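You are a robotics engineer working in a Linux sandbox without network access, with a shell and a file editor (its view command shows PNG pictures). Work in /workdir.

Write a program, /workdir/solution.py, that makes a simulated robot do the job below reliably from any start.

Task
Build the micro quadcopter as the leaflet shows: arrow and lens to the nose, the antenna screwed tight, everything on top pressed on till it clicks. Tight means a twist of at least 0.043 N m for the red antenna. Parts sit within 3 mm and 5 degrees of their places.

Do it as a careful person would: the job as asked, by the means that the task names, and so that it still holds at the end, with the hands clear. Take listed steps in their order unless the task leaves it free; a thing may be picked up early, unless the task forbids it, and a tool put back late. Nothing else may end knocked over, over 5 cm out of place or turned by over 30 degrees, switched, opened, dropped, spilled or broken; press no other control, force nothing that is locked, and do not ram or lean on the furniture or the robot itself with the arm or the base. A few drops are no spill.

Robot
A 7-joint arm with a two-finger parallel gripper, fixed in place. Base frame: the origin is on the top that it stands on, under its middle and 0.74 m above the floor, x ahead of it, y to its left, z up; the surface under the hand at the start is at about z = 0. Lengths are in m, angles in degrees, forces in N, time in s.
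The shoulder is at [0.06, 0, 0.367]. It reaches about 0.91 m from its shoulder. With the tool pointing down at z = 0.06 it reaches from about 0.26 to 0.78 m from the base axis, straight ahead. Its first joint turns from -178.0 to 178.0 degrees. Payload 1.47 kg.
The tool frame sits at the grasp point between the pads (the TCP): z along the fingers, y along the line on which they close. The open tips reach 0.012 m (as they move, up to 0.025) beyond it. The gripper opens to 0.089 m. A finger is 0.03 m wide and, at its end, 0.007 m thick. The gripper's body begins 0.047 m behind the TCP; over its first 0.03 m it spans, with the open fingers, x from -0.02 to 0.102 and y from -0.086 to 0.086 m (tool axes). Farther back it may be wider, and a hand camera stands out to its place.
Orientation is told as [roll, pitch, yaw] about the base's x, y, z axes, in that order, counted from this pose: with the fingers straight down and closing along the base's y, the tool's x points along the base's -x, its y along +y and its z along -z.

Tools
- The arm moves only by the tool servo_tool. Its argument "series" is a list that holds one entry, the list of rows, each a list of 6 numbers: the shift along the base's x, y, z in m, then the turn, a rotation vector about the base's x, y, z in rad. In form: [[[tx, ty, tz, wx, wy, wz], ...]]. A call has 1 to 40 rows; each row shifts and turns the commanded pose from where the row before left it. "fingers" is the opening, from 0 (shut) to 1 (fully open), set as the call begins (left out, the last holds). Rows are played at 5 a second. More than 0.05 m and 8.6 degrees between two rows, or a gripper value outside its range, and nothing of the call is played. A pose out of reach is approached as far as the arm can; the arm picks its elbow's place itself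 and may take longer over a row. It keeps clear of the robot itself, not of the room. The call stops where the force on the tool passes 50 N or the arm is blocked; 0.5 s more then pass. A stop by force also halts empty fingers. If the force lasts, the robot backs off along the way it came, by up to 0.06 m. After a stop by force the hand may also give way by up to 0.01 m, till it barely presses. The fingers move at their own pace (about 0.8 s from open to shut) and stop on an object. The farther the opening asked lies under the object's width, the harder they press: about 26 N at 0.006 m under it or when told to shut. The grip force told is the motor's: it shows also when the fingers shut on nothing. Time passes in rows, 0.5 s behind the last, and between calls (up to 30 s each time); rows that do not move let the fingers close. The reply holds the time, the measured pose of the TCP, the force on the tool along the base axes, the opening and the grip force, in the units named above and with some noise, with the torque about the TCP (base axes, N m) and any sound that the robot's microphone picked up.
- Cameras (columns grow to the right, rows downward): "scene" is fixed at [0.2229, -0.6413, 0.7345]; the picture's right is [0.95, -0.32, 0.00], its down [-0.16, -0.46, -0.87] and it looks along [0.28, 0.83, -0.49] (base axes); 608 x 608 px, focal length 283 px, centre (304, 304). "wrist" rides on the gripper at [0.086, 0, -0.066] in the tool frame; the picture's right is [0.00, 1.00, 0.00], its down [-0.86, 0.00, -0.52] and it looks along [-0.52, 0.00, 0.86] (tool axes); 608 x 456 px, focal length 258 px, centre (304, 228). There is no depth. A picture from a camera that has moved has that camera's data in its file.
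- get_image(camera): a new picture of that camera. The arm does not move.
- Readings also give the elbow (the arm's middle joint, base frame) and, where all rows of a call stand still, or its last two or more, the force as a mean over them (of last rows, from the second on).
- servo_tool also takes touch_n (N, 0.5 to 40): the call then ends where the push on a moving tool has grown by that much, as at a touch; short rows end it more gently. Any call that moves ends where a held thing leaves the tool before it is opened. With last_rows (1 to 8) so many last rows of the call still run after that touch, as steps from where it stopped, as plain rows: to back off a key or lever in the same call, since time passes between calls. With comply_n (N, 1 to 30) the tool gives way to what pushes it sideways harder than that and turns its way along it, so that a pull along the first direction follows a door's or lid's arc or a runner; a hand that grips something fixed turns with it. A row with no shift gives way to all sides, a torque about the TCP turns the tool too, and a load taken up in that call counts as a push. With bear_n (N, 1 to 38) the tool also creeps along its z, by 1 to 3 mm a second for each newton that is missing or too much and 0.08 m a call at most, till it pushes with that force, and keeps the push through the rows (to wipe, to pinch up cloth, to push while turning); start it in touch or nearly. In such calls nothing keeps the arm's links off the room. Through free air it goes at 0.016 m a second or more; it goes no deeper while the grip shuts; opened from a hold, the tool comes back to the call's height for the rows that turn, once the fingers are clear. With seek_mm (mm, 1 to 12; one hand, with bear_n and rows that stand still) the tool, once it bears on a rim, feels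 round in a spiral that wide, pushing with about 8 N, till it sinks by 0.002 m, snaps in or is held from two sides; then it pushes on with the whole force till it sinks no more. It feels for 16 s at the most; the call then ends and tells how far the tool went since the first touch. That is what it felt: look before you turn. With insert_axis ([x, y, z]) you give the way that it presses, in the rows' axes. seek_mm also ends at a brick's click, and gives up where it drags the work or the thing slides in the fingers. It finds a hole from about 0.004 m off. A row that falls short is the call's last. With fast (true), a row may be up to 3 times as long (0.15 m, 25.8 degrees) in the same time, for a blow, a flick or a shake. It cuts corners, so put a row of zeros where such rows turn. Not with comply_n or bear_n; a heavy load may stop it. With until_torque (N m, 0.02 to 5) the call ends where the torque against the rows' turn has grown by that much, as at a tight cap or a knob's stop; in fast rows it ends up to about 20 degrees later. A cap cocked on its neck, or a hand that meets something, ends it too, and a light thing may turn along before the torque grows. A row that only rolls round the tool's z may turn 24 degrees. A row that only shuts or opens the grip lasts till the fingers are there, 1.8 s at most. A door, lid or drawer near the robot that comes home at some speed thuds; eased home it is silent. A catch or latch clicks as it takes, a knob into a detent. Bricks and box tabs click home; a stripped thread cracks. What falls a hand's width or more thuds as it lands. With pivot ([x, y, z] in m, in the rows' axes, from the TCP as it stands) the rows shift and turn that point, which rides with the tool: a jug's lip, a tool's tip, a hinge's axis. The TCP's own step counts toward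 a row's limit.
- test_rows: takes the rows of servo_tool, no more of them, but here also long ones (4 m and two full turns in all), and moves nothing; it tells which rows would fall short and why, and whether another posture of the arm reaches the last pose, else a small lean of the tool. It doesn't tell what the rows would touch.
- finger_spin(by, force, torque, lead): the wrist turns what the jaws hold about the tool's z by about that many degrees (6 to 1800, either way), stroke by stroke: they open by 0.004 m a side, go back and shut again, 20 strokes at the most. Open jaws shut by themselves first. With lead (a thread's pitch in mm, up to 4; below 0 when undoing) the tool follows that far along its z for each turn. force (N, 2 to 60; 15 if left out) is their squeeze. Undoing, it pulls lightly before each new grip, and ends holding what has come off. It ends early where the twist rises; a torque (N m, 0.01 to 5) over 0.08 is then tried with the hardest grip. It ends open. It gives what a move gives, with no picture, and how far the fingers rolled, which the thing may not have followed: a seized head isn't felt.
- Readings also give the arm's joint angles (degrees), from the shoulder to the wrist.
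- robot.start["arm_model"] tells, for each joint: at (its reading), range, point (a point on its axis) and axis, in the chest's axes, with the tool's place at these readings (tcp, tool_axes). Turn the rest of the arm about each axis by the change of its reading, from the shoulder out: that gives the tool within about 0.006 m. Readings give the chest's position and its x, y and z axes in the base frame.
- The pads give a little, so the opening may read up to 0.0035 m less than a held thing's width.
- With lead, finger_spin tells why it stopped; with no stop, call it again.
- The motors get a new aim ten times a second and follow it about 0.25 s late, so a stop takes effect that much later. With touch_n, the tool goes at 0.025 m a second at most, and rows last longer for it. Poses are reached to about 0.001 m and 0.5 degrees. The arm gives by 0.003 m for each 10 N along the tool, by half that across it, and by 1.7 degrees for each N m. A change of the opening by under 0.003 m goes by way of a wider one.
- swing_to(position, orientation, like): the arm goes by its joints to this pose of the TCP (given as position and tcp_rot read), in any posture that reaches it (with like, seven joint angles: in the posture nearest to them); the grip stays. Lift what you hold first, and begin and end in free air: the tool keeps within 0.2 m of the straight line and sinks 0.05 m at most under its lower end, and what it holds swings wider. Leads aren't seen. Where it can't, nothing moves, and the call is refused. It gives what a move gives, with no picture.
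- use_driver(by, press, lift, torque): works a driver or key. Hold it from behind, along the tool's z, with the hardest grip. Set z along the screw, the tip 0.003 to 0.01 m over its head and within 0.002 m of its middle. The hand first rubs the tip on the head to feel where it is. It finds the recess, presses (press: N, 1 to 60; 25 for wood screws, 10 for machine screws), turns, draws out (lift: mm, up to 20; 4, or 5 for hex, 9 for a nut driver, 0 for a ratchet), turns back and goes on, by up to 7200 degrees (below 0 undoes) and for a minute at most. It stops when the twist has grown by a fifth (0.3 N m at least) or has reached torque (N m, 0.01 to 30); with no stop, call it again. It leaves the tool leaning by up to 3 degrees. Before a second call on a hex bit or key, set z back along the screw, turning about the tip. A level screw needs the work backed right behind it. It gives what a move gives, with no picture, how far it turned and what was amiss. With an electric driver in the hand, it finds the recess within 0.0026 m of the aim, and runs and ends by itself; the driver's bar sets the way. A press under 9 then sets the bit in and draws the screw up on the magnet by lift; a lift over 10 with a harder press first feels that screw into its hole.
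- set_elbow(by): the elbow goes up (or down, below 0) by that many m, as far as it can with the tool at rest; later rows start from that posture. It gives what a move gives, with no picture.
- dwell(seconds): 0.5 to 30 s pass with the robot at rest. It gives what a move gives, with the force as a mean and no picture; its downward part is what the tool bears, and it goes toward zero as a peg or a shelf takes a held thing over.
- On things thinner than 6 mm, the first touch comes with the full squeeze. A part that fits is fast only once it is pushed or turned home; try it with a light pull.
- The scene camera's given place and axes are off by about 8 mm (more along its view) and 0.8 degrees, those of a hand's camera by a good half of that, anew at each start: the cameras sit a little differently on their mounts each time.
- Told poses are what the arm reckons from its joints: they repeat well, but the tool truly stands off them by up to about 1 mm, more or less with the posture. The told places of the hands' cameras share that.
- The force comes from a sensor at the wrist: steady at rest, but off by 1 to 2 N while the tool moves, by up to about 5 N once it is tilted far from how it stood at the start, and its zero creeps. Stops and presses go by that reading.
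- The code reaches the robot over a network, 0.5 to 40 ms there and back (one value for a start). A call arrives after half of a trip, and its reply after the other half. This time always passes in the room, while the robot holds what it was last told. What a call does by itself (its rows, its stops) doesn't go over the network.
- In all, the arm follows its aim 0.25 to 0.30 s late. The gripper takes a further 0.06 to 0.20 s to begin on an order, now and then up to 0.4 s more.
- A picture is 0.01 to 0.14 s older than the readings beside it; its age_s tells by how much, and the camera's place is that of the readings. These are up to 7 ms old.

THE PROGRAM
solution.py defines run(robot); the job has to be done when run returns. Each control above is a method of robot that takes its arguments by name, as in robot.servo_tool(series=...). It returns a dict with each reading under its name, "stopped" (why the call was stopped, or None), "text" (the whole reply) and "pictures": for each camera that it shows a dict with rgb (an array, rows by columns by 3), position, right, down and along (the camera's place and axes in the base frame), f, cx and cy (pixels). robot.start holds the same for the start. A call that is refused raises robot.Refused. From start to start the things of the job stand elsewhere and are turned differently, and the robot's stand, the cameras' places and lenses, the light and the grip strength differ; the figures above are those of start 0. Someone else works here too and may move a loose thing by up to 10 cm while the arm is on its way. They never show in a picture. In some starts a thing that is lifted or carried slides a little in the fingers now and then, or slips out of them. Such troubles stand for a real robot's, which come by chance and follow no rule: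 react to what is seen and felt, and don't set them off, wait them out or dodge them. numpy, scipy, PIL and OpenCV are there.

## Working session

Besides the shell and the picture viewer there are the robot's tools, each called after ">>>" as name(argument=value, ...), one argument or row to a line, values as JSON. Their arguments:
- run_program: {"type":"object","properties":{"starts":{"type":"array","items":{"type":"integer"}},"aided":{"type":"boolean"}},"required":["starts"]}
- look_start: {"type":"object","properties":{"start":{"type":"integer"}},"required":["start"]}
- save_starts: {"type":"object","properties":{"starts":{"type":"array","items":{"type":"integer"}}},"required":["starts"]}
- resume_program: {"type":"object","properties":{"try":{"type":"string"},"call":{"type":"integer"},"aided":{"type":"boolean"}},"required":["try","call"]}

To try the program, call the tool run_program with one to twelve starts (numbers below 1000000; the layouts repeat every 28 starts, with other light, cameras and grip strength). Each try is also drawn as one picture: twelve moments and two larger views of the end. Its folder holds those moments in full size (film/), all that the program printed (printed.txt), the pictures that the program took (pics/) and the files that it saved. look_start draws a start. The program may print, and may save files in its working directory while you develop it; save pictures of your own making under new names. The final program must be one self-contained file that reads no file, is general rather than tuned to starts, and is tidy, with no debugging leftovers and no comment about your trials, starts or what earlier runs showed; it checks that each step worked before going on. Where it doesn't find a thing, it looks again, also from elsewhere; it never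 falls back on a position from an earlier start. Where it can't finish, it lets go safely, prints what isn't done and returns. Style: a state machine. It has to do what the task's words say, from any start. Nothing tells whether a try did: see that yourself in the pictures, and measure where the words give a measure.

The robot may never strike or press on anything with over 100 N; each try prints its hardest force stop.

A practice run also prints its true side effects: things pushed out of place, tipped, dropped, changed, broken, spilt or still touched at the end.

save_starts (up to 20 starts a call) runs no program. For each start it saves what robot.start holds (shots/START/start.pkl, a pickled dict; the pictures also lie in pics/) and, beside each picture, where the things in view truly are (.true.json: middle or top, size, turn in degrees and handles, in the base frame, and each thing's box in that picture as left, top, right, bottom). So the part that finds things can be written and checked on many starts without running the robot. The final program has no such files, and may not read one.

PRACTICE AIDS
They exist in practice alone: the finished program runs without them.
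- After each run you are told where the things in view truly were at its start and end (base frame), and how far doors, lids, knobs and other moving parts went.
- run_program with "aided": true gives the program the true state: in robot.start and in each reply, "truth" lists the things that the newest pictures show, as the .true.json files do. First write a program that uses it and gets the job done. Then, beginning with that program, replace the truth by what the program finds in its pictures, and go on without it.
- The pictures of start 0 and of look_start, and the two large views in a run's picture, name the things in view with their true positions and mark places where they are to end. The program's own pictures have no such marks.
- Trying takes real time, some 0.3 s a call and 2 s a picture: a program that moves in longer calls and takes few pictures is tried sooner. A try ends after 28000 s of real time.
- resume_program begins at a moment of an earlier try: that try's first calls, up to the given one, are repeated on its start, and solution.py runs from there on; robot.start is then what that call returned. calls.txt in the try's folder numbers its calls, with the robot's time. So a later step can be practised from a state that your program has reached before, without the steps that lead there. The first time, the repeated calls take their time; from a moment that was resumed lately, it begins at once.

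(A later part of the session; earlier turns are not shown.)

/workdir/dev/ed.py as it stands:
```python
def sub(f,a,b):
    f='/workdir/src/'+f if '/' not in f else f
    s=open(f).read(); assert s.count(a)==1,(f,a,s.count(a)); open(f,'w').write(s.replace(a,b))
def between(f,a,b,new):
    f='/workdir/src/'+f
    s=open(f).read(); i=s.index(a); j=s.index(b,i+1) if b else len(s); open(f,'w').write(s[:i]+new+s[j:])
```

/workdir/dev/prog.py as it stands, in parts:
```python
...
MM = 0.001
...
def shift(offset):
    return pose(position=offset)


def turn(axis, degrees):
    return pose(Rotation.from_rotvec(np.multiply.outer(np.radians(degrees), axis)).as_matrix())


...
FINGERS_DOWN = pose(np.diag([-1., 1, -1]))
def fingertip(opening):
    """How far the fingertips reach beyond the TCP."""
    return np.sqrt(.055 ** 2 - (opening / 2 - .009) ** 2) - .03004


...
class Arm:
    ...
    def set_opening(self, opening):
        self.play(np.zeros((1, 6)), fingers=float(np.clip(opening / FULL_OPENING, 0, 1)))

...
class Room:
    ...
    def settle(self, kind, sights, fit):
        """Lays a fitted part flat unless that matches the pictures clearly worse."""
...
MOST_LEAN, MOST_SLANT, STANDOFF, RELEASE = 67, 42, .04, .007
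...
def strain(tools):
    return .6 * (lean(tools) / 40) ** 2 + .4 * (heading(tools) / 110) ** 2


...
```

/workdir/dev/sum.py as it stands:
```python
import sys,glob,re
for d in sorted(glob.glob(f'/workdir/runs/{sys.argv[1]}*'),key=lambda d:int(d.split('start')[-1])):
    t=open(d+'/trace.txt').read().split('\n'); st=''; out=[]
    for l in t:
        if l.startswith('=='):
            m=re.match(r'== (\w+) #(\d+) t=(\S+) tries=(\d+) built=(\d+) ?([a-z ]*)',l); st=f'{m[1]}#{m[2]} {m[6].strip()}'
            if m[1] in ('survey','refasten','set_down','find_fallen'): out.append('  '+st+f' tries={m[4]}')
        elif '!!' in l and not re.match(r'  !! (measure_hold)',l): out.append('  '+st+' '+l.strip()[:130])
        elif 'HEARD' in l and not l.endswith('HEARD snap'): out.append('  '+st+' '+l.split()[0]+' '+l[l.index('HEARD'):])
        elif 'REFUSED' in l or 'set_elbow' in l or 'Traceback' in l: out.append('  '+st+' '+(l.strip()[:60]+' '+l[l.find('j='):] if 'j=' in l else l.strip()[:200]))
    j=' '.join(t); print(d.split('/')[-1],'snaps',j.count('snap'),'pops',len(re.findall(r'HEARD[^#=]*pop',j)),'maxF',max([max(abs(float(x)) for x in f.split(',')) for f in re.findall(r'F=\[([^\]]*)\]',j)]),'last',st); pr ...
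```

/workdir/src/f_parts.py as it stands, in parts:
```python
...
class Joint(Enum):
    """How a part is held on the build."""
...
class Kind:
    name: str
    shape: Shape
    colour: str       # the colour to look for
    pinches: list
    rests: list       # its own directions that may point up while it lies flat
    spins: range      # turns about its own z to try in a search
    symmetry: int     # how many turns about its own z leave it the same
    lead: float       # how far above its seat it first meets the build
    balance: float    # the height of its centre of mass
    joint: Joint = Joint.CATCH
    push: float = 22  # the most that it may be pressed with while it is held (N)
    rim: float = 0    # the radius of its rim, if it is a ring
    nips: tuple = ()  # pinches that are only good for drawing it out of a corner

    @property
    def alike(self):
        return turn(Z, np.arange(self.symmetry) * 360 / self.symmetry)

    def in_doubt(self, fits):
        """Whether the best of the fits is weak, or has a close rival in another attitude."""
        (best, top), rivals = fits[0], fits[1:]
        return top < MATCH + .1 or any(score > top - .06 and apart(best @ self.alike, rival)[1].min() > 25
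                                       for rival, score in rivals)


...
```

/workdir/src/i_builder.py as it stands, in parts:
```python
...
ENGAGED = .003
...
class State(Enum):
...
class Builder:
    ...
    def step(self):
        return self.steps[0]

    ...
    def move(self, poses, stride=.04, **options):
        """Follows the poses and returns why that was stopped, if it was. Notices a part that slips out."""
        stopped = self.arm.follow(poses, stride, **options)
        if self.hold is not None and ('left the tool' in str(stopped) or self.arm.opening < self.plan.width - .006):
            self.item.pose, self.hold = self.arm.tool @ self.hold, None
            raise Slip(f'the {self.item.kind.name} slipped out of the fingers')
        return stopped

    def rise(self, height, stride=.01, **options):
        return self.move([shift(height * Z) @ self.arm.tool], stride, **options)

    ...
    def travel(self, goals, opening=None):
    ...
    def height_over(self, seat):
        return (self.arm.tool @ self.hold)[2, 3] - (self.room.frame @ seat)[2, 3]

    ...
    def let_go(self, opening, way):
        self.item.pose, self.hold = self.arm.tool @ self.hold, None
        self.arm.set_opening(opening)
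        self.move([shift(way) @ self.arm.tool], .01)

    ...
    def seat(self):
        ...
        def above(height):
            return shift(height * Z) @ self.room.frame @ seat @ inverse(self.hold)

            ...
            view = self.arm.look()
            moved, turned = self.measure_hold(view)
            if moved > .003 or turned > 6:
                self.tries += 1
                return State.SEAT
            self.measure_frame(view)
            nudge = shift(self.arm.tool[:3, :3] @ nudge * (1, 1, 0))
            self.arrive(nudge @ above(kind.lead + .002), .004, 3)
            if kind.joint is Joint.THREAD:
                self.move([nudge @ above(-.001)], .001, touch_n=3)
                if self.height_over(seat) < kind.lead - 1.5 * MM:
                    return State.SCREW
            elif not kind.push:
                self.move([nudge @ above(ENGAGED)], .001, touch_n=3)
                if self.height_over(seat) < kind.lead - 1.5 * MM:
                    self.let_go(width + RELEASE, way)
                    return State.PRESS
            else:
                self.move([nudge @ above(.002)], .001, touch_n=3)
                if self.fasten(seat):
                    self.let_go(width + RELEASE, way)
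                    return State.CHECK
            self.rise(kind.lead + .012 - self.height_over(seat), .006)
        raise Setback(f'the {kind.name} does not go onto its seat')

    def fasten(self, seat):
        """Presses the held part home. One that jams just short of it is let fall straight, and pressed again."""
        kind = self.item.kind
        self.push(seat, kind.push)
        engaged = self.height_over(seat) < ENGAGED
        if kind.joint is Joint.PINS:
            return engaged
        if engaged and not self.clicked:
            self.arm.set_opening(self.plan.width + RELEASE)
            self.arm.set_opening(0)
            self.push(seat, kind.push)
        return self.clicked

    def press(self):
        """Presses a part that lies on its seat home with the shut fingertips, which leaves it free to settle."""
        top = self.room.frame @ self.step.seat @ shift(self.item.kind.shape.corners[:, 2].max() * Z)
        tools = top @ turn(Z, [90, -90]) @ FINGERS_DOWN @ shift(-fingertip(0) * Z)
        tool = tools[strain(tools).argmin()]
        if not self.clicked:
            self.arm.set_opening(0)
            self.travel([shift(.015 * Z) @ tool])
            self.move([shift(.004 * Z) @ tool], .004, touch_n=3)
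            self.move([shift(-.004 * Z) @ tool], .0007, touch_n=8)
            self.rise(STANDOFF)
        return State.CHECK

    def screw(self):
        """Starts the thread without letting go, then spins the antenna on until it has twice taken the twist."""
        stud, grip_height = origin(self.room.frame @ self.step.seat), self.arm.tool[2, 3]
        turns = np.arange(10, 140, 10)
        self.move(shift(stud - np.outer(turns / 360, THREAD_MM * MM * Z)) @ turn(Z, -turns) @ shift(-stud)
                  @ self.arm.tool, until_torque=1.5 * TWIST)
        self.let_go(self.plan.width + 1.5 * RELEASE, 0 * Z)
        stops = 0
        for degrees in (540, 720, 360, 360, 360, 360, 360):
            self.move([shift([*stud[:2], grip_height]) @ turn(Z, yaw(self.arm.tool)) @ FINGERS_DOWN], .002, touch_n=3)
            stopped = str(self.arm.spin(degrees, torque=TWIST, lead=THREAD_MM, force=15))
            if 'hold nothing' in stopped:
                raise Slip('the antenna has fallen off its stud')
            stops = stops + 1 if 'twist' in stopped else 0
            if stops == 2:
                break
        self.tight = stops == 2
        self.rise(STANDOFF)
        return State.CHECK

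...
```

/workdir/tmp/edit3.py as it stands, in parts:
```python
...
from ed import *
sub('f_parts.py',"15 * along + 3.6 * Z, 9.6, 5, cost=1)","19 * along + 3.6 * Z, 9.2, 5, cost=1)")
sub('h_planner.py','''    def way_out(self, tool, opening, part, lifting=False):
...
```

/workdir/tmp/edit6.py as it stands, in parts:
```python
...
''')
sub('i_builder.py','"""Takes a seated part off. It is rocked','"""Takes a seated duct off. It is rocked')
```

```bash
cd /workdir && grep -h "HEARD" runs/038_start86/trace.txt runs/039_start96/trace.txt
```

```text
  #142 t=203.6 servo_tool 12 {'touch_n': 8} p=[0.3267, 0.279, 0.0998] rot=[-0.1, 0.0, -90.1] F=[-0.2, 0.2, 0.9] w=0.0 g=15.8 j=[47, 13, -1, 146, 1, 21, -44] STOP stopped in row 8: the force on the tool changed by as much as was asked; the commanded pose now lies on the row's line, as far along as the tool got HEARD snap
  #146 t=200.4 servo_tool 12 {'touch_n': 8} p=[0.4254, 0.279, 0.1011] rot=[0.1, 0.2, -90.0] F=[-0.3, -0.3, 0.9] w=0.0 g=22.4 j=[26, 23, 11, 131, -9, 27, -46] STOP stopped in row 10: the force on the tool changed by as much as was asked; the commanded pose now lies on the row's line, as far along as the tool got HEARD snap
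```

>>> resume_program(
  try="035_start90",
  call=139,
)

```text
start 90: the program ran to its end; ended at 213 s after 16 calls; force stops 0; side effects: none; picture: runs/040_start90/film.png
truly, at the start (base frame, m): green flight controller middle [0.62, 0.108, 0.007], turned -58.0 degrees; blue camera middle [0.607, 0.177, 0.028], turned 46.0 degrees; yellow cover middle [0.756, 0.108, 0.013], turned -141.0 degrees; slim purple battery middle [0.518, 0.141, 0.028], turned -136.0 degrees; red antenna middle [0.397, 0.167, 0.048], turned -134.0 degrees; white duct middle [0.235, 0.205, 0.029], turned 0.0 degrees; white duct middle [0.593, 0.367, 0.029], turned 155.0 degrees; white duct middle [0.345, 0.086, 0.011], turned -43.0 degrees; white duct middle [0.314, 0.347, 0.029], turned 28.0 degrees; orange propeller middle [0.428, 0.083, 0.007], turned 132.0 degrees; orange propeller middle [0.826, 0.296, 0.007], turned 90.0 degrees; green propeller middle [0.687, 0.191, 0.025], turned 159.0 degrees; green propeller middle [0.462, 0.368, 0.025], turned -166.0 degrees
truly, at the end (base frame, m): blue camera middle [0.475, 0.228, 0.047], turned 1.0 degrees; yellow cover middle [0.475, 0.279, 0.05], turned 0.0 degrees; slim purple battery middle [0.475, 0.279, 0.066], turned 1.0 degrees; red antenna middle [0.397, 0.167, 0.048], turned -134.0 degrees; white duct middle [0.235, 0.205, 0.029], turned 0.0 degrees; white duct middle [0.593, 0.367, 0.029], turned 155.0 degrees; white duct middle [0.345, 0.086, 0.011], turned -43.0 degrees; white duct middle [0.314, 0.347, 0.029], turned 28.0 degrees; orange propeller middle [0.428, 0.083, 0.007], turned 132.0 degrees; orange propeller middle [0.826, 0.296, 0.007], turned 90.0 degrees; green propeller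 middle [0.687, 0.191, 0.025], turned 159.0 degrees; green propeller middle [0.462, 0.368, 0.025], turned -166.0 degrees; carbon frame middle [0.475, 0.279, 0.042], turned 0.0 degrees; quadcopter leaflet middle [0.49, 0.537, 0.133], turned -1.0 degrees; blue jig board middle [0.475, 0.28, 0.017], turned 0.0 degrees
Not done: antenna, duct, duct, duct, duct, orange propeller, green propeller, green propeller, orange propeller.
clock 212.5 calls 155 cpu 2 rss 162
```

>>> resume_program(
  try="035_start92",
  call=142,
)

```text
start 92: the program ran to its end; ended at 198 s after 16 calls; force stops 0; side effects: none; picture: runs/041_start92/film.png
truly, at the start (base frame, m): green flight controller middle [0.508, 0.032, 0.025], turned -156.0 degrees; blue camera middle [0.396, -0.238, 0.01], turned -154.0 degrees; yellow cover middle [0.6, -0.127, 0.031], turned -131.0 degrees; slim purple battery middle [0.439, -0.223, 0.028], turned -138.0 degrees; red antenna middle [0.306, 0.074, 0.048], turned -15.0 degrees; white duct middle [0.24, 0.049, 0.029], turned -45.0 degrees; white duct middle [0.298, -0.062, 0.029], turned -104.0 degrees; white duct middle [0.368, 0.155, 0.029], turned -71.0 degrees; white duct middle [0.41, 0.045, 0.029], turned 89.0 degrees; orange propeller middle [0.702, -0.132, 0.025], turned 168.0 degrees; orange propeller middle [0.578, -0.294, 0.025], turned 145.0 degrees; green propeller middle [0.35, -0.145, 0.025], turned 45.0 degrees; green propeller middle [0.741, -0.238, 0.007], turned -160.0 degrees; carbon frame middle [0.463, -0.067, 0.042], turned -45.0 degrees; blue jig board middle [0.463, -0.067, 0.017], turned -45.0 degrees
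truly, at the end (base frame, m): blue camera middle [0.427, -0.104, 0.047], turned -45.0 degrees; yellow cover middle [0.463, -0.067, 0.05], turned -45.0 degrees; slim purple battery middle [0.463, -0.067, 0.066], turned -44.0 degrees; red antenna middle [0.306, 0.074, 0.048], turned -15.0 degrees; white duct middle [0.24, 0.049, 0.029], turned -45.0 degrees; white duct middle [0.298, -0.062, 0.029], turned -104.0 degrees; white duct middle [0.368, 0.155, 0.029], turned -71.0 degrees; white duct middle [0.41, 0.045, 0.029], turned 89.0 degrees; orange propeller middle [0.702, -0.132, 0.025], turned 168.0 degrees; orange propeller middle [0.578, -0.294, 0.025], turned 145.0 degrees; green propeller middle [0.35, -0.145, 0.025], turned 45.0 degrees; green propeller middle [0.741, -0.238, 0.007], turned -160.0 degrees; carbon frame middle [0.463, -0.067, 0.042], turned -45.0 degrees; blue jig board middle [0.463, -0.067, 0.017], turned -45.0 degrees; quadcopter leaflet middle [0.588, 0.199, 0.133], turned -44.0 degrees
Not done: antenna, duct, duct, duct, duct, orange propeller, green propeller, green propeller, orange propeller.
clock 197.9 calls 158 cpu 2 rss 163
```

```bash
cd /workdir && grep -h "HEARD\|on_seat\|== " runs/040_start90/trace.txt runs/041_start92/trace.txt
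```

```text
== seat #139 t=0 tries=0 built=3 battery (518.5,140.8,19.1) tilt 3.2 yaw -135.6 score 0.80
== press #146 t=202.0 tries=0 built=3 battery (475.2,279.5,59.4) tilt 0.2 yaw -0.0 score 0.80
  #151 t=208.4 servo_tool 12 {'touch_n': 8} p=[0.4747, 0.2798, 0.1003] rot=[0.0, 0.1, -90.4] F=[-0.3, 0.1, 1.0] w=0.0 g=22.2 j=[25, 28, 9, 121, -8, 31, -50] STOP stopped in row 12: the force on the tool changed by as much as was asked; the commanded pose now lies on the row's line, as far along as the tool got HEARD snap
== check #152 t=210.0 tries=0 built=3 battery (475.2,279.5,59.4) tilt 0.2 yaw -0.0 score 0.80
  on_seat True clicked=True score 0.70 off (0.3,0.2,1.8) tilt 0.3 yaw 0.2
== finish #153 t=210.0 tries=0 built=4 
== seat #142 t=0 tries=0 built=3 battery (439.4,-221.6,18.0) tilt 0.0 yaw -136.9 score 0.74
== press #149 t=187.2 tries=0 built=3 battery (463.1,-66.7,59.7) tilt 0.2 yaw -44.7 score 0.74
  #154 t=193.9 servo_tool 12 {'touch_n': 8} p=[0.4634, -0.0657, 0.0996] rot=[0.2, -0.1, -134.5] F=[-0.2, 0.0, 0.7] w=0.0 g=22.6 j=[-26, 17, 16, 142, -12, 23, -46] STOP stopped in row 12: the force on the tool changed by as much as was asked; the commanded pose now lies on the row's line, as far along as the tool got HEARD snap
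== check #155 t=195.4 tries=0 built=3 battery (463.1,-66.7,59.7) tilt 0.2 yaw -44.7 score 0.74
  on_seat True clicked=True score 0.69 off (0.2,0.1,2.2) tilt 0.3 yaw -0.1
== finish #156 t=195.4 tries=0 built=4 
```

```bash
cd /workdir && export OMP_NUM_THREADS=1 OPENBLAS_NUM_THREADS=1 && python - <<'E'
import sys; sys.path.insert(0,'dev')
from ed import *
sub('f_parts.py',"    push: float = 22  # the most that it may be pressed with while it is held (N)\n","    push: float = 22  # the most that it is pushed with while held (N); with 0 it is let go, then pressed on\n")
between('i_builder.py','''            if kind.joint is Joint.THREAD:
                self.move([nudge @ above(-.001)]''','''            self.rise(kind.lead + .012 - self.height_over(seat), .006)''','''            self.move([nudge @ above(-MM if kind.joint is Joint.THREAD else ENGAGED)], .001, touch_n=3)
            entered = self.height_over(seat) < kind.lead - 1.5 * MM
            if kind.joint is Joint.THREAD:
                if entered:
                    return State.SCREW
            elif self.fasten(seat) if kind.push else entered:
                self.let_go(width + RELEASE, way)
                return State.CHECK if kind.push or self.clicked else State.PRESS
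''')
between('i_builder.py','''    def press(self):''','''    def screw(self):''','''    def press(self):
        """Presses a part that lies on its seat home with the shut fingertips, which leaves it free to settle."""
        top = self.room.frame @ self.step.seat @ shift(self.item.kind.shape.corners[:, 2].max() * Z)
        tools = top @ turn(Z, [90, -90]) @ FINGERS_DOWN @ shift(-fingertip(0) * Z)
        tool = tools[strain(tools).argmin()]
        self.arm.set_opening(0)
        self.travel([shift(.015 * Z) @ tool])
        if not self.move([shift(.004 * Z) @ tool], .004, touch_n=3):
            self.move([shift(-.006 * Z) @ tool], .0007, touch_n=8)
        self.rise(STANDOFF)
        return State.CHECK

''')
sub('i_builder.py','''"""Presses the held part home. One that jams just short of it is let fall straight, and pressed again."""''','''"""Pushes the held part home. One that jams just short of it is let fall straight, and pushed again."""''')
E
./mk.sh; awk 'length>120' src/*.py
```

```text
(no output)
```

>>> run_program(
  starts=[100,101,102,109,116,103,104,105,106,107,108,110],
)

```text
start 100: the program ran to its end; ended at 711 s after 435 calls; force stops 0; side effects: none; picture: runs/042_start100/film.png
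truly, at the start (base frame, m): green flight controller middle [0.523, 0.287, 0.025], turned -136.0 degrees; blue camera middle [0.777, 0.264, 0.01], turned 137.0 degrees; yellow cover middle [0.595, 0.24, 0.031], turned 53.0 degrees; slim purple battery middle [0.459, 0.162, 0.028], turned 135.0 degrees; red antenna middle [0.113, 0.338, 0.03], turned 79.0 degrees; white duct middle [0.185, 0.205, 0.029], turned 0.0 degrees; white duct middle [0.284, 0.155, 0.029], turned -75.0 degrees; white duct middle [0.185, 0.305, 0.029], turned 0.0 degrees; white duct middle [0.237, 0.383, 0.029], turned -171.0 degrees; orange propeller middle [0.314, 0.255, 0.025], turned 144.0 degrees; orange propeller middle [0.634, 0.092, 0.007], turned -43.0 degrees; green propeller middle [0.768, 0.352, 0.007], turned 35.0 degrees; green propeller middle [0.688, 0.158, 0.025], turned 157.0 degrees; carbon frame middle [0.425, 0.28, 0.042], turned 0.0 degrees; blue jig board middle [0.425, 0.28, 0.017], turned 0.0 degrees
truly, at the end (base frame, m): blue camera middle [0.425, 0.228, 0.047], turned 1.0 degrees; yellow cover middle [0.425, 0.279, 0.05], turned 180.0 degrees; slim purple battery middle [0.425, 0.279, 0.066], turned -1.0 degrees; red antenna middle [0.425, 0.326, 0.072], turned -77.0 degrees; white duct middle [0.475, 0.237, 0.048], turned 1.0 degrees; white duct middle [0.475, 0.321, 0.048], turned -119.0 degrees; white duct middle [0.375, 0.321, 0.048], turned 128.0 degrees; white duct middle [0.375, 0.237, 0.048], turned 0.0 degrees; orange propeller middle [0.475, 0.321, 0.058], turned -180.0 degrees; orange propeller middle [0.375, 0.237, 0.058], turned 0.0 degrees; green propeller middle [0.375, 0.321, 0.058], turned 0.0 degrees; green propeller middle [0.475, 0.237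, 0.058], turned 180.0 degrees; carbon frame middle [0.425, 0.279, 0.042], turned 0.0 degrees; blue jig board middle [0.425, 0.28, 0.017], turned 0.0 degrees; quadcopter leaflet middle [0.361, 0.555, 0.133], turned 3.0 degrees
The quadcopter is built.
clock 711.4 calls 435 cpu 61 rss 308

start 101: the program ran to its end; ended at 823 s after 518 calls; force stops 0; side effects: none; picture: runs/042_start101/film.png
truly, at the start (base frame, m): green flight controller middle [0.65, 0.288, 0.025], turned -18.0 degrees; blue camera middle [0.207, 0.366, 0.028], turned 122.0 degrees; yellow cover middle [0.518, 0.114, 0.024], turned -21.0 degrees; slim purple battery middle [0.701, 0.114, 0.009], turned 117.0 degrees; red antenna middle [0.611, 0.389, 0.048], turned 140.0 degrees; white duct middle [0.425, 0.097, 0.011], turned 5.0 degrees; white duct middle [0.305, 0.317, 0.029], turned -45.0 degrees; white duct middle [0.185, 0.305, 0.029], turned 0.0 degrees; white duct middle [0.332, 0.106, 0.011], turned -118.0 degrees; orange propeller middle [0.745, 0.217, 0.007], turned 3.0 degrees; orange propeller middle [0.615, 0.119, 0.007], turned -2.0 degrees; green propeller middle [0.443, 0.382, 0.025], turned 124.0 degrees; green propeller middle [0.666, 0.396, 0.025], turned -98.0 degrees; carbon frame middle [0.425, 0.28, 0.042], turned 0.0 degrees; blue jig board middle [0.425, 0.28, 0.017], turned 0.0 degrees
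truly, at the end (base frame, m): blue camera middle [0.426, 0.229, 0.047], turned 0.0 degrees; yellow cover middle [0.426, 0.28, 0.05], turned 0.0 degrees; slim purple battery middle [0.426, 0.28, 0.066], turned 0.0 degrees; red antenna middle [0.426, 0.327, 0.072], turned 28.0 degrees; white duct middle [0.476, 0.238, 0.048], turned 120.0 degrees; white duct middle [0.376, 0.238, 0.048], turned -120.0 degrees; white duct middle [0.376, 0.322, 0.048], turned 119.0 degrees; white duct middle [0.476, 0.322, 0.048], turned 0.0 degrees; orange propeller middle [0.376, 0.238, 0.058], turned 0.0 degrees; orange propeller middle [0.476, 0.322, 0.058], turned -180.0 degrees; green propeller middle [0.376, 0.322, 0.058], turned -180.0 degrees; green propeller middle [0.476, 0.238, 0.058], turned -180.0 degrees; carbon frame middle [0.426, 0.28, 0.042], turned 0.0 degrees; blue jig board middle [0.425, 0.28, 0.017], turned 0.0 degrees; quadcopter leaflet middle [0.367, 0.547, 0.133], turned -4.0 degrees
The quadcopter is built.
clock 822.6 calls 518 cpu 73 rss 308

start 102: the program ran to its end; ended at 760 s after 475 calls; force stops 0; side effects: none; picture: runs/042_start102/film.png
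truly, at the start (base frame, m): green flight controller middle [0.465, 0.387, 0.025], turned 117.0 degrees; blue camera middle [0.589, 0.402, 0.028], turned 124.0 degrees; yellow cover middle [0.687, 0.407, 0.023], turned 91.0 degrees; slim purple battery middle [0.713, 0.273, 0.01], turned 38.0 degrees; red antenna middle [0.248, 0.246, 0.048], turned 43.0 degrees; white duct middle [0.236, 0.129, 0.024], turned -93.0 degrees; white duct middle [0.096, 0.399, 0.029], turned -53.0 degrees; white duct middle [0.344, 0.151, 0.029], turned -16.0 degrees; white duct middle [0.192, 0.319, 0.029], turned 112.0 degrees; orange propeller middle [0.549, 0.241, 0.025], turned 141.0 degrees; orange propeller middle [0.578, 0.327, 0.025], turned -138.0 degrees; green propeller middle [0.466, 0.106, 0.007], turned 87.0 degrees; green propeller middle [0.294, 0.284, 0.025], turned -93.0 degrees; carbon frame middle [0.375, 0.28, 0.042], turned 0.0 degrees; blue jig board middle [0.375, 0.28, 0.017], turned 0.0 degrees; quadcopter leaflet middle [0.447, 0.551, 0.133], turned 3.0 degrees
truly, at the end (base frame, m): blue camera middle [0.375, 0.228, 0.047], turned -1.0 degrees; yellow cover middle [0.375, 0.28, 0.05], turned 180.0 degrees; slim purple battery middle [0.375, 0.28, 0.066], turned 0.0 degrees; red antenna middle [0.376, 0.327, 0.072], turned -85.0 degrees; white duct middle [0.326, 0.322, 0.048], turned -121.0 degrees; white duct middle [0.425, 0.238, 0.048], turned -121.0 degrees; white duct middle [0.426, 0.322, 0.048], turned -3.0 degrees; white duct middle [0.325, 0.238, 0.048], turned -120.0 degrees; orange propeller middle [0.426, 0.322, 0.058], turned 179.0 degrees; orange propeller middle [0.325, 0.238, 0.058], turned 180.0 degrees; green propeller middle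 [0.326, 0.322, 0.058], turned 0.0 degrees; green propeller middle [0.425, 0.238, 0.058], turned 0.0 degrees; carbon frame middle [0.375, 0.28, 0.042], turned 0.0 degrees; blue jig board middle [0.375, 0.28, 0.017], turned 0.0 degrees; quadcopter leaflet middle [0.447, 0.551, 0.133], turned 3.0 degrees
The quadcopter is built.
clock 759.8 calls 475 cpu 68 rss 312

start 109: the program ran to its end; ended at 960 s after 589 calls; force stops 0; side effects: none; picture: runs/042_start109/film.png
truly, at the start (base frame, m): green flight controller middle [0.288, -0.705, 0.007], turned -79.0 degrees; blue camera middle [0.345, -0.223, 0.028], turned 125.0 degrees; yellow cover middle [0.112, -0.466, 0.013], turned 128.0 degrees; slim purple battery middle [0.236, -0.612, 0.028], turned -80.0 degrees; red antenna middle [0.324, -0.138, 0.048], turned -41.0 degrees; white duct middle [0.205, -0.135, 0.029], turned -90.0 degrees; white duct middle [0.115, -0.353, 0.02], turned -126.0 degrees; white duct middle [0.224, -0.228, 0.029], turned -35.0 degrees; white duct middle [0.093, -0.21, 0.011], turned -79.0 degrees; orange propeller middle [0.137, -0.682, 0.007], turned -155.0 degrees; orange propeller middle [0.087, -0.621, 0.007], turned -109.0 degrees; green propeller middle [0.338, -0.719, 0.007], turned 157.0 degrees; green propeller middle [0.393, -0.43, 0.025], turned 121.0 degrees; carbon frame middle [0.28, -0.375, 0.042], turned -90.0 degrees; blue jig board middle [0.28, -0.375, 0.017], turned -90.0 degrees
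truly, at the end (base frame, m): blue camera middle [0.229, -0.375, 0.047], turned -91.0 degrees; yellow cover middle [0.28, -0.375, 0.05], turned -90.0 degrees; slim purple battery middle [0.28, -0.375, 0.066], turned -89.0 degrees; red antenna middle [0.327, -0.375, 0.072], turned -59.0 degrees; white duct middle [0.322, -0.325, 0.048], turned 25.0 degrees; white duct middle [0.238, -0.425, 0.048], turned 31.0 degrees; white duct middle [0.238, -0.325, 0.048], turned -92.0 degrees; white duct middle [0.322, -0.425, 0.048], turned -87.0 degrees; orange propeller middle [0.238, -0.325, 0.058], turned -90.0 degrees; orange propeller middle [0.322, -0.425, 0.058], turned -90.0 degrees; green propeller middle [0.238, -0.425, 0.058], turned -90.0 degrees; green propeller middle [0.322, -0.325, 0.058], turned 90.0 degrees; carbon frame middle [0.28, -0.375, 0.042], turned -90.0 degrees; blue jig board middle [0.28, -0.375, 0.017], turned -90.0 degrees; quadcopter leaflet middle [0.545, -0.402, 0.133], turned -89.0 degrees
SET_DOWN: the flight controller slipped out of the fingers
The quadcopter is built.
clock 959.8 calls 589 cpu 92 rss 309

start 116: the program ran to its end; ended at 936 s after 616 calls; force stops 0; side effects: none; picture: runs/042_start116/film.png
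truly, at the start (base frame, m): green flight controller middle [0.776, 0.355, 0.007], turned 56.0 degrees; blue camera middle [0.639, 0.323, 0.028], turned -142.0 degrees; yellow cover middle [0.687, 0.436, 0.021], turned -69.0 degrees; slim purple battery middle [0.765, 0.159, 0.01], turned -177.0 degrees; red antenna middle [0.241, 0.236, 0.048], turned 45.0 degrees; white duct middle [0.233, 0.177, 0.029], turned 169.0 degrees; white duct middle [0.528, 0.083, 0.011], turned -60.0 degrees; white duct middle [0.322, 0.11, 0.02], turned 64.0 degrees; white duct middle [0.227, 0.297, 0.029], turned -169.0 degrees; orange propeller middle [0.392, 0.384, 0.025], turned 44.0 degrees; orange propeller middle [0.653, 0.15, 0.025], turned 79.0 degrees; green propeller middle [0.246, 0.102, 0.007], turned -97.0 degrees; green propeller middle [0.441, 0.116, 0.007], turned -69.0 degrees; carbon frame middle [0.425, 0.28, 0.042], turned 0.0 degrees; blue jig board middle [0.425, 0.28, 0.017], turned 0.0 degrees
truly, at the end (base frame, m): blue camera middle [0.425, 0.229, 0.047], turned -1.0 degrees; yellow cover middle [0.425, 0.28, 0.05], turned 0.0 degrees; slim purple battery middle [0.425, 0.28, 0.066], turned 1.0 degrees; red antenna middle [0.425, 0.327, 0.072], turned 38.0 degrees; white duct middle [0.375, 0.238, 0.048], turned 118.0 degrees; white duct middle [0.475, 0.238, 0.048], turned -120.0 degrees; white duct middle [0.475, 0.322, 0.048], turned 118.0 degrees; white duct middle [0.375, 0.322, 0.048], turned 121.0 degrees; orange propeller middle [0.475, 0.322, 0.058], turned 180.0 degrees; orange propeller middle [0.375, 0.238, 0.058], turned 0.0 degrees; green propeller middle [0.375, 0.322, 0.058], turned 180.0 degrees; green propeller middle [0.475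, 0.238, 0.058], turned 0.0 degrees; carbon frame middle [0.425, 0.28, 0.042], turned 0.0 degrees; blue jig board middle [0.425, 0.28, 0.017], turned 0.0 degrees; quadcopter leaflet middle [0.409, 0.534, 0.133], turned 1.0 degrees
GRIP: the fingers missed the cover
GRIP: the duct has been moved
INSPECT: the duct is not where it was seen
GRIP: the fingers missed the orange propeller
GRIP: the fingers missed the orange propeller
GRIP: the fingers missed the orange propeller
GRIP: the fingers missed the orange propeller
The quadcopter is built.
clock 935.9 calls 616 cpu 83 rss 313

start 103: the program ran to its end; ended at 754 s after 482 calls; force stops 0; side effects: none; picture: runs/042_start103/film.png
truly, at the start (base frame, m): green flight controller middle [0.474, 0.129, 0.016], turned 25.0 degrees; blue camera middle [0.683, 0.103, 0.01], turned 60.0 degrees; yellow cover middle [0.741, 0.38, 0.017], turned -152.0 degrees; slim purple battery middle [0.525, 0.196, 0.028], turned 16.0 degrees; red antenna middle [0.169, 0.331, 0.048], turned 75.0 degrees; white duct middle [0.185, 0.205, 0.029], turned 0.0 degrees; white duct middle [0.272, 0.172, 0.029], turned -90.0 degrees; white duct middle [0.296, 0.328, 0.029], turned 96.0 degrees; white duct middle [0.618, 0.373, 0.029], turned -1.0 degrees; orange propeller middle [0.249, 0.251, 0.025], turned 98.0 degrees; orange propeller middle [0.534, 0.126, 0.015], turned 80.0 degrees; green propeller middle [0.556, 0.378, 0.025], turned -76.0 degrees; green propeller middle [0.375, 0.171, 0.025], turned -143.0 degrees; quadcopter leaflet middle [0.404, 0.552, 0.133], turned -2.0 degrees; carbon frame middle [0.425, 0.28, 0.042], turned 0.0 degrees
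truly, at the end (base frame, m): blue camera middle [0.425, 0.228, 0.047], turned -1.0 degrees; yellow cover middle [0.425, 0.28, 0.05], turned 0.0 degrees; slim purple battery middle [0.425, 0.28, 0.066], turned 0.0 degrees; red antenna middle [0.425, 0.327, 0.072], turned -86.0 degrees; white duct middle [0.375, 0.322, 0.048], turned -1.0 degrees; white duct middle [0.475, 0.238, 0.048], turned -120.0 degrees; white duct middle [0.375, 0.238, 0.048], turned -120.0 degrees; white duct middle [0.475, 0.322, 0.048], turned -1.0 degrees; orange propeller middle [0.475, 0.322, 0.058], turned 0.0 degrees; orange propeller middle [0.375, 0.238, 0.058], turned -1.0 degrees; green propeller middle [0.375, 0.322, 0.058], turned 180.0 degrees; green propeller middle [0.475, 0.238, 0.058], turned 180.0 degrees; carbon frame middle [0.425, 0.28, 0.042], turned 0.0 degrees; blue jig board middle [0.425, 0.28, 0.017], turned 0.0 degrees; quadcopter leaflet middle [0.404, 0.552, 0.133], turned -2.0 degrees
INSPECT: the duct is not where it was seen
The quadcopter is built.
clock 754.3 calls 482 cpu 75 rss 307

start 104: the program ran to its end; ended at 757 s after 485 calls; force stops 0; side effects: none; picture: runs/042_start104/film.png
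truly, at the start (base frame, m): green flight controller middle [0.632, 0.131, 0.017], turned -128.0 degrees; blue camera middle [0.649, 0.354, 0.028], turned -108.0 degrees; yellow cover middle [0.509, 0.211, 0.031], turned -95.0 degrees; slim purple battery middle [0.495, 0.118, 0.01], turned 110.0 degrees; red antenna middle [0.166, 0.174, 0.048], turned 26.0 degrees; white duct middle [0.225, 0.111, 0.011], turned -8.0 degrees; white duct middle [0.342, 0.122, 0.022], turned -109.0 degrees; white duct middle [0.192, 0.308, 0.029], turned -131.0 degrees; white duct middle [0.491, 0.282, 0.029], turned -176.0 degrees; orange propeller middle [0.596, 0.23, 0.025], turned 94.0 degrees; orange propeller middle [0.41, 0.109, 0.007], turned 55.0 degrees; green propeller middle [0.672, 0.23, 0.006], turned -90.0 degrees; green propeller middle [0.726, 0.358, 0.007], turned 138.0 degrees; carbon frame middle [0.375, 0.28, 0.042], turned 0.0 degrees; blue jig board middle [0.375, 0.28, 0.017], turned 0.0 degrees; quadcopter leaflet middle [0.373, 0.56, 0.133], turned 2.0 degrees
truly, at the end (base frame, m): blue camera middle [0.375, 0.228, 0.047], turned 0.0 degrees; yellow cover middle [0.375, 0.28, 0.05], turned 0.0 degrees; slim purple battery middle [0.375, 0.28, 0.066], turned 0.0 degrees; red antenna middle [0.375, 0.327, 0.072], turned -149.0 degrees; white duct middle [0.425, 0.238, 0.048], turned 2.0 degrees; white duct middle [0.425, 0.322, 0.048], turned -119.0 degrees; white duct middle [0.325, 0.237, 0.048], turned 120.0 degrees; white duct middle [0.325, 0.321, 0.048], turned 120.0 degrees; orange propeller middle [0.425, 0.322, 0.058], turned 0.0 degrees; orange propeller middle [0.325, 0.237, 0.058], turned 0.0 degrees; green propeller middle [0.425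, 0.238, 0.058], turned 0.0 degrees; green propeller middle [0.325, 0.321, 0.058], turned 0.0 degrees; carbon frame middle [0.375, 0.28, 0.042], turned 0.0 degrees; blue jig board middle [0.375, 0.28, 0.017], turned 0.0 degrees; quadcopter leaflet middle [0.373, 0.56, 0.133], turned 2.0 degrees
The quadcopter is built.
clock 756.8 calls 485 cpu 65 rss 311

start 105: the program ran to its end; ended at 1028 s after 677 calls; force stops 0; side effects: none; picture: runs/042_start105/film.png
truly, at the start (base frame, m): green flight controller middle [0.585, 0.216, 0.025], turned 88.0 degrees; blue camera middle [0.828, 0.128, 0.01], turned 105.0 degrees; yellow cover middle [0.628, 0.105, 0.013], turned 166.0 degrees; slim purple battery middle [0.519, 0.377, 0.028], turned 70.0 degrees; red antenna middle [0.315, 0.387, 0.048], turned 129.0 degrees; white duct middle [0.521, 0.129, 0.024], turned 176.0 degrees; white duct middle [0.299, 0.102, 0.011], turned 171.0 degrees; white duct middle [0.175, 0.375, 0.025], turned 144.0 degrees; white duct middle [0.335, 0.305, 0.029], turned 0.0 degrees; orange propeller middle [0.786, 0.35, 0.007], turned 104.0 degrees; orange propeller middle [0.739, 0.415, 0.025], turned -105.0 degrees; green propeller middle [0.706, 0.226, 0.025], turned 58.0 degrees; green propeller middle [0.461, 0.173, 0.025], turned -81.0 degrees; quadcopter leaflet middle [0.458, 0.542, 0.133], turned 0.0 degrees; carbon frame middle [0.475, 0.28, 0.042], turned 0.0 degrees; blue jig board middle [0.475, 0.28, 0.017], turned 0.0 degrees
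truly, at the end (base frame, m): blue camera middle [0.475, 0.228, 0.047], turned -1.0 degrees; yellow cover middle [0.475, 0.279, 0.05], turned -180.0 degrees; slim purple battery middle [0.475, 0.279, 0.066], turned -1.0 degrees; red antenna middle [0.475, 0.326, 0.072], turned 137.0 degrees; white duct middle [0.525, 0.237, 0.048], turned 120.0 degrees; white duct middle [0.525, 0.321, 0.048], turned 119.0 degrees; white duct middle [0.425, 0.321, 0.048], turned -120.0 degrees; white duct middle [0.425, 0.237, 0.048], turned 0.0 degrees; orange propeller middle [0.825, 0.376, 0.007], turned 172.0 degrees; orange propeller middle [0.425, 0.237, 0.058], turned 180.0 degrees; green propeller middle [0.425, 0.321, 0.058], turned 0.0 degrees; green propeller middle [0.525, 0.237, 0.058], turned -180.0 degrees; carbon frame middle [0.475, 0.279, 0.042], turned 0.0 degrees; blue jig board middle [0.475, 0.28, 0.017], turned 0.0 degrees; quadcopter leaflet middle [0.458, 0.542, 0.133], turned 0.0 degrees
SEAT: the camera slipped out of the fingers
GRIP: the orange propeller slipped out of the fingers
GRIP: the fingers missed the orange propeller
SEAT: no clear way
GRIP: the fingers missed the orange propeller
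GRIP: the fingers missed the orange propeller
GRIP: there is no grip on the orange propeller
GRIP: there is no grip on the orange propeller
GRIP: there is no grip on the orange propeller
GRIP: there is no grip on the orange propeller
GRIP: there is no grip on the orange propeller
GRIP: there is no grip on the orange propeller
GRIP: there is no grip on the orange propeller
GRIP: there is no grip on the orange propeller
GRIP: there is no grip on the orange propeller
GRIP: there is no grip on the orange propeller
GRIP: there is no grip on the orange propeller
GRIP: there is no grip on the orange propeller
Not done: orange propeller.
clock 1027.7 calls 677 cpu 95 rss 308

start 106: the program ran to its end; ended at 658 s after 421 calls; force stops 0; side effects: none; picture: runs/042_start106/film.png
truly, at the start (base frame, m): green flight controller middle [0.397, 0.135, 0.025], turned -118.0 degrees; blue camera middle [0.681, 0.116, 0.028], turned -69.0 degrees; yellow cover middle [0.737, 0.057, 0.013], turned -15.0 degrees; slim purple battery middle [0.447, 0.34, 0.028], turned -47.0 degrees; red antenna middle [0.344, 0.109, 0.048], turned -88.0 degrees; white duct middle [0.282, 0.051, 0.011], turned -87.0 degrees; white duct middle [0.421, 0.056, 0.011], turned -110.0 degrees; white duct middle [0.196, 0.357, 0.029], turned 115.0 degrees; white duct middle [0.528, 0.118, 0.029], turned 95.0 degrees; orange propeller middle [0.642, 0.057, 0.007], turned -97.0 degrees; orange propeller middle [0.691, 0.242, 0.025], turned -50.0 degrees; green propeller middle [0.58, 0.056, 0.007], turned 2.0 degrees; green propeller middle [0.719, 0.337, 0.025], turned -87.0 degrees; carbon frame middle [0.475, 0.23, 0.042], turned 0.0 degrees; blue jig board middle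 [0.475, 0.23, 0.017], turned 0.0 degrees
truly, at the end (base frame, m): blue camera middle [0.475, 0.178, 0.047], turned 0.0 degrees; yellow cover middle [0.475, 0.23, 0.05], turned 0.0 degrees; slim purple battery middle [0.475, 0.23, 0.066], turned 0.0 degrees; red antenna middle [0.475, 0.277, 0.072], turned -73.0 degrees; white duct middle [0.525, 0.272, 0.048], turned -127.0 degrees; white duct middle [0.525, 0.188, 0.048], turned 0.0 degrees; white duct middle [0.425, 0.272, 0.048], turned 0.0 degrees; white duct middle [0.425, 0.188, 0.048], turned 122.0 degrees; orange propeller middle [0.525, 0.272, 0.058], turned -180.0 degrees; orange propeller middle [0.425, 0.188, 0.058], turned 0.0 degrees; green propeller middle [0.525, 0.188, 0.058], turned 0.0 degrees; green propeller middle [0.425, 0.272, 0.058], turned 0.0 degrees; carbon frame middle [0.475, 0.23, 0.042], turned 0.0 degrees; blue jig board middle [0.475, 0.23, 0.017], turned 0.0 degrees; quadcopter leaflet middle [0.464, 0.49, 0.133], turned 1.0 degrees
The quadcopter is built.
clock 657.7 calls 421 cpu 63 rss 306

start 107: the program ran to its end; ended at 639 s after 415 calls; force stops 0; side effects: none; picture: runs/042_start107/film.png
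truly, at the start (base frame, m): green flight controller middle [0.525, 0.147, 0.023], turned 6.0 degrees; blue camera middle [0.643, 0.182, 0.01], turned 44.0 degrees; yellow cover middle [0.385, 0.145, 0.028], turned -17.0 degrees; slim purple battery middle [0.262, 0.412, 0.028], turned -91.0 degrees; red antenna middle [0.37, 0.364, 0.048], turned -161.0 degrees; white duct middle [0.058, 0.397, 0.029], turned 110.0 degrees; white duct middle [0.173, 0.303, 0.029], turned -74.0 degrees; white duct middle [0.085, 0.305, 0.029], turned 0.0 degrees; white duct middle [0.14, 0.387, 0.029], turned 177.0 degrees; orange propeller middle [0.481, 0.398, 0.025], turned 17.0 degrees; orange propeller middle [0.481, 0.21, 0.025], turned 22.0 degrees; green propeller middle [0.419, 0.395, 0.025], turned -172.0 degrees; green propeller middle [0.609, 0.252, 0.025], turned 74.0 degrees; carbon frame middle [0.325, 0.28, 0.042], turned 0.0 degrees; blue jig board middle [0.325, 0.28, 0.017], turned 0.0 degrees
truly, at the end (base frame, m): blue camera middle [0.325, 0.228, 0.047], turned -1.0 degrees; yellow cover middle [0.325, 0.28, 0.05], turned -1.0 degrees; slim purple battery middle [0.325, 0.28, 0.066], turned 0.0 degrees; red antenna middle [0.325, 0.327, 0.072], turned -164.0 degrees; white duct middle [0.275, 0.322, 0.048], turned 0.0 degrees; white duct middle [0.375, 0.238, 0.048], turned 0.0 degrees; white duct middle [0.375, 0.322, 0.048], turned 120.0 degrees; white duct middle [0.275, 0.238, 0.048], turned 120.0 degrees; orange propeller middle [0.275, 0.238, 0.058], turned 0.0 degrees; orange propeller middle [0.375, 0.322, 0.058], turned 0.0 degrees; green propeller middle [0.375, 0.238, 0.058], turned 180.0 degrees; green propeller middle [0.275, 0.322,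 0.058], turned 0.0 degrees; carbon frame middle [0.325, 0.28, 0.042], turned 0.0 degrees; blue jig board middle [0.325, 0.28, 0.017], turned 0.0 degrees; quadcopter leaflet middle [0.306, 0.566, 0.133], turned -1.0 degrees
The quadcopter is built.
clock 639.1 calls 415 cpu 66 rss 307

start 108: the program ran to its end; ended at 866 s after 542 calls; force stops 0; side effects: none; picture: runs/042_start108/film.png
truly, at the start (base frame, m): green flight controller middle [0.54, 0.177, 0.025], turned 50.0 degrees; blue camera middle [0.568, 0.283, 0.028], turned 38.0 degrees; yellow cover middle [0.618, 0.349, 0.031], turned -95.0 degrees; slim purple battery middle [0.703, 0.302, 0.01], turned -122.0 degrees; red antenna middle [0.194, 0.209, 0.048], turned 175.0 degrees; white duct middle [0.386, 0.112, 0.029], turned -39.0 degrees; white duct middle [0.254, 0.205, 0.029], turned 67.0 degrees; white duct middle [0.073, 0.313, 0.024], turned -34.0 degrees; white duct middle [0.421, 0.339, 0.029], turned 5.0 degrees; orange propeller middle [0.511, 0.342, 0.025], turned 66.0 degrees; orange propeller middle [0.73, 0.228, 0.007], turned -88.0 degrees; green propeller middle [0.253, 0.062, 0.007], turned -67.0 degrees; green propeller middle [0.406, 0.044, 0.007], turned 21.0 degrees; carbon frame middle [0.375, 0.23, 0.042], turned 0.0 degrees; blue jig board middle [0.375, 0.23, 0.017], turned 0.0 degrees; quadcopter leaflet middle [0.424, 0.483, 0.133], turned 1.0 degrees
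truly, at the end (base frame, m): blue camera middle [0.375, 0.178, 0.047], turned -1.0 degrees; yellow cover middle [0.375, 0.23, 0.05], turned 0.0 degrees; slim purple battery middle [0.375, 0.23, 0.066], turned 0.0 degrees; red antenna middle [0.375, 0.277, 0.072], turned 37.0 degrees; white duct middle [0.425, 0.272, 0.048], turned 120.0 degrees; white duct middle [0.325, 0.188, 0.048], turned 0.0 degrees; white duct middle [0.325, 0.272, 0.048], turned -1.0 degrees; white duct middle [0.425, 0.188, 0.048], turned -120.0 degrees; orange propeller middle [0.425, 0.272, 0.058], turned 180.0 degrees; orange propeller middle [0.325, 0.188, 0.058], turned 180.0 degrees; green propeller middle [0.425, 0.188, 0.058], turned 1.0 degrees; green propeller middle [0.325, 0.272, 0.058], turned 6.0 degrees; carbon frame middle [0.375, 0.23, 0.042], turned 0.0 degrees; blue jig board middle [0.375, 0.23, 0.017], turned 0.0 degrees; quadcopter leaflet middle [0.424, 0.483, 0.133], turned 1.0 degrees
SEAT: the duct slipped out of the fingers
SEAT: the duct slipped out of the fingers
The quadcopter is built.
clock 866.1 calls 542 cpu 84 rss 310

start 110: the program ran to its end; ended at 671 s after 425 calls; force stops 0; side effects: none; picture: runs/042_start110/film.png
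truly, at the start (base frame, m): green flight controller middle [0.646, 0.106, 0.007], turned -63.0 degrees; blue camera middle [0.444, 0.389, 0.028], turned -37.0 degrees; yellow cover middle [0.524, 0.385, 0.031], turned 72.0 degrees; slim purple battery middle [0.672, 0.287, 0.028], turned -153.0 degrees; red antenna middle [0.246, 0.394, 0.048], turned -5.0 degrees; white duct middle [0.305, 0.238, 0.029], turned -91.0 degrees; white duct middle [0.261, 0.131, 0.025], turned 2.0 degrees; white duct middle [0.354, 0.129, 0.025], turned -88.0 degrees; white duct middle [0.173, 0.344, 0.029], turned -51.0 degrees; orange propeller middle [0.762, 0.329, 0.007], turned -169.0 degrees; orange propeller middle [0.488, 0.101, 0.007], turned 178.0 degrees; green propeller middle [0.592, 0.147, 0.025], turned 99.0 degrees; green propeller middle [0.533, 0.182, 0.025], turned -180.0 degrees; carbon frame middle [0.425, 0.28, 0.042], turned 0.0 degrees; blue jig board middle [0.425, 0.28, 0.017], turned 0.0 degrees; quadcopter leaflet middle [0.434, 0.558, 0.133], turned 3.0 degrees
truly, at the end (base frame, m): blue camera middle [0.425, 0.228, 0.047], turned 0.0 degrees; yellow cover middle [0.425, 0.28, 0.05], turned 180.0 degrees; slim purple battery middle [0.425, 0.28, 0.066], turned 0.0 degrees; red antenna middle [0.425, 0.327, 0.072], turned -46.0 degrees; white duct middle [0.375, 0.322, 0.048], turned -120.0 degrees; white duct middle [0.475, 0.237, 0.048], turned 120.0 degrees; white duct middle [0.475, 0.321, 0.048], turned -120.0 degrees; white duct middle [0.375, 0.238, 0.048], turned -120.0 degrees; orange propeller middle [0.375, 0.238, 0.058], turned 0.0 degrees; orange propeller middle [0.475, 0.321, 0.058], turned 180.0 degrees; green propeller middle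 [0.475, 0.237, 0.058], turned 0.0 degrees; green propeller middle [0.375, 0.322, 0.058], turned 180.0 degrees; carbon frame middle [0.425, 0.28, 0.042], turned 0.0 degrees; blue jig board middle [0.425, 0.28, 0.017], turned 0.0 degrees; quadcopter leaflet middle [0.434, 0.558, 0.133], turned 3.0 degrees
The quadcopter is built.
clock 671.1 calls 425 cpu 61 rss 307
```

```bash
cd /workdir && python dev/sum.py 042 | grep -v set_elbow
```

```text
042_start100 snaps 11 pops 0 maxF 10.9 last finish#433 
  inspect#223 duct !! straighten [15.4, 6.2, 49.4, 157.0, -14.1, 19.6, -131.9] vs [  68.    4.    0.  157.    0.   19. -142.]
042_start101 snaps 11 pops 0 maxF 11.0 last finish#516 
  set_down#135 battery tries=0
  inspect#362 green propeller !! straighten [91.6, 13.1, -48.1, 152.2, 11.9, 11.2, 33.0] vs [ 41.   8.  -5. 151. -26.  13.  61.]
  set_down#438 orange propeller tries=0
  set_down#460 orange propeller tries=1
  set_down#482 orange propeller tries=2
042_start102 snaps 11 pops 0 maxF 11.7 last finish#473 
  set_down#43 green propeller tries=0
  set_down#137 cover tries=0
042_start103 snaps 11 pops 0 maxF 10.6 last finish#480 
  set_down#116 cover tries=0
  inspect#221 duct !! inspect: the duct is not where it was seen
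  grip#276 duct !! straighten [1.5, 10.6, 55.0, 153.0, -13.6, 41.8, -140.7] vs [  59.    6.    0.  153.    0.   41. -151.]
042_start104 snaps 11 pops 0 maxF 10.5 last finish#483 
  set_down#173 antenna tries=0
  set_down#419 green propeller tries=0
042_start105 snaps 11 pops 1 maxF 11.3 last finish#675 
  set_down#89 camera tries=0
  set_down#112 camera tries=1
  seat#139 camera !! seat: the camera slipped out of the fingers
  find_fallen#141 camera tries=3
  press#234 battery #239 HEARD snap, pop
  refasten#241  tries=0
  grip#427 orange propeller !! grip: the orange propeller slipped out of the fingers
  find_fallen#436 orange propeller tries=1
  grip#449 orange propeller !! grip: the fingers missed the orange propeller
  seat#473 orange propeller !! seat: no clear way
  set_down#474 orange propeller tries=3
  grip#493 orange propeller !! grip: the fingers missed the orange propeller
  grip#593 orange propeller !! grip: the fingers missed the orange propeller
  grip#608 orange propeller !! grip: there is no grip on the orange propeller
  grip#615 orange propeller !! grip: there is no grip on the orange propeller
  grip#621 orange propeller !! grip: there is no grip on the orange propeller
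  grip#627 orange propeller !! grip: there is no grip on the orange propeller
  grip#633 orange propeller !! grip: there is no grip on the orange propeller
  grip#639 orange propeller !! grip: there is no grip on the orange propeller
  grip#645 orange propeller !! grip: there is no grip on the orange propeller
  grip#651 orange propeller !! grip: there is no grip on the orange propeller
  grip#657 orange propeller !! grip: there is no grip on the orange propeller
  grip#663 orange propeller !! grip: there is no grip on the orange propeller
  grip#669 orange propeller !! grip: there is no grip on the orange propeller
  grip#675 orange propeller !! grip: there is no grip on the orange propeller
042_start106 snaps 11 pops 0 maxF 11.3 last finish#419 
042_start107 snaps 11 pops 0 maxF 10.1 last finish#413 
042_start108 snaps 11 pops 0 maxF 24.6 last finish#540 
  set_down#166 antenna tries=0
  seat#260 duct !! seat: the duct slipped out of the fingers
  find_fallen#262 duct tries=1
  grip#290 duct !! straighten [35.9, 3.8, 49.7, 160.4, -9.4, 17.7, -145.5] vs [  88.    2.    0.  161.    0.   17. -152.]
  seat#303 duct !! seat: the duct slipped out of the fingers
  find_fallen#305 duct tries=2
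042_start109 snaps 11 pops 0 maxF 10.3 last finish#587 
  set_down#50 flight controller tries=0
  set_down#79 flight controller tries=1
  set_down#108 flight controller tries=2
  set_down#140 flight controller tries=3
  set_down#140 flight controller !! set_down: the flight controller slipped out of the fingers
  find_fallen#142 flight controller tries=5
  set_down#170 flight controller tries=5
  grip#303 antenna !! straighten [-74.3, -10.1, 52.8, 164.1, 20.8, 23.2, 78.7] vs [-27.  -7.  -0. 165.   0.  22.  93.]
042_start110 snaps 11 pops 0 maxF 10.6 last finish#423 
  inspect#279 duct !! straighten [82.5, 7.4, -54.1, 158.5, 19.5, 18.2, -49.9] vs [ 24.   4.  -0. 159.  -0.  17. -36.]
042_start116 snaps 11 pops 0 maxF 11.6 last finish#614 
  set_down#43 flight controller tries=0
  grip#121 cover !! grip: the fingers missed the cover
  set_down#145 cover tries=1
  set_down#204 battery tries=0
  grip#348 duct !! grip: the duct has been moved
  inspect#385 duct !! inspect: the duct is not where it was seen
  grip#513 orange propeller !! grip: the fingers missed the orange propeller
  grip#527 orange propeller !! grip: the fingers missed the orange propeller
  grip#541 orange propeller !! grip: the fingers missed the orange propeller
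  grip#555 orange propeller !! grip: the fingers missed the orange propeller
  set_down#579 orange propeller tries=4
```

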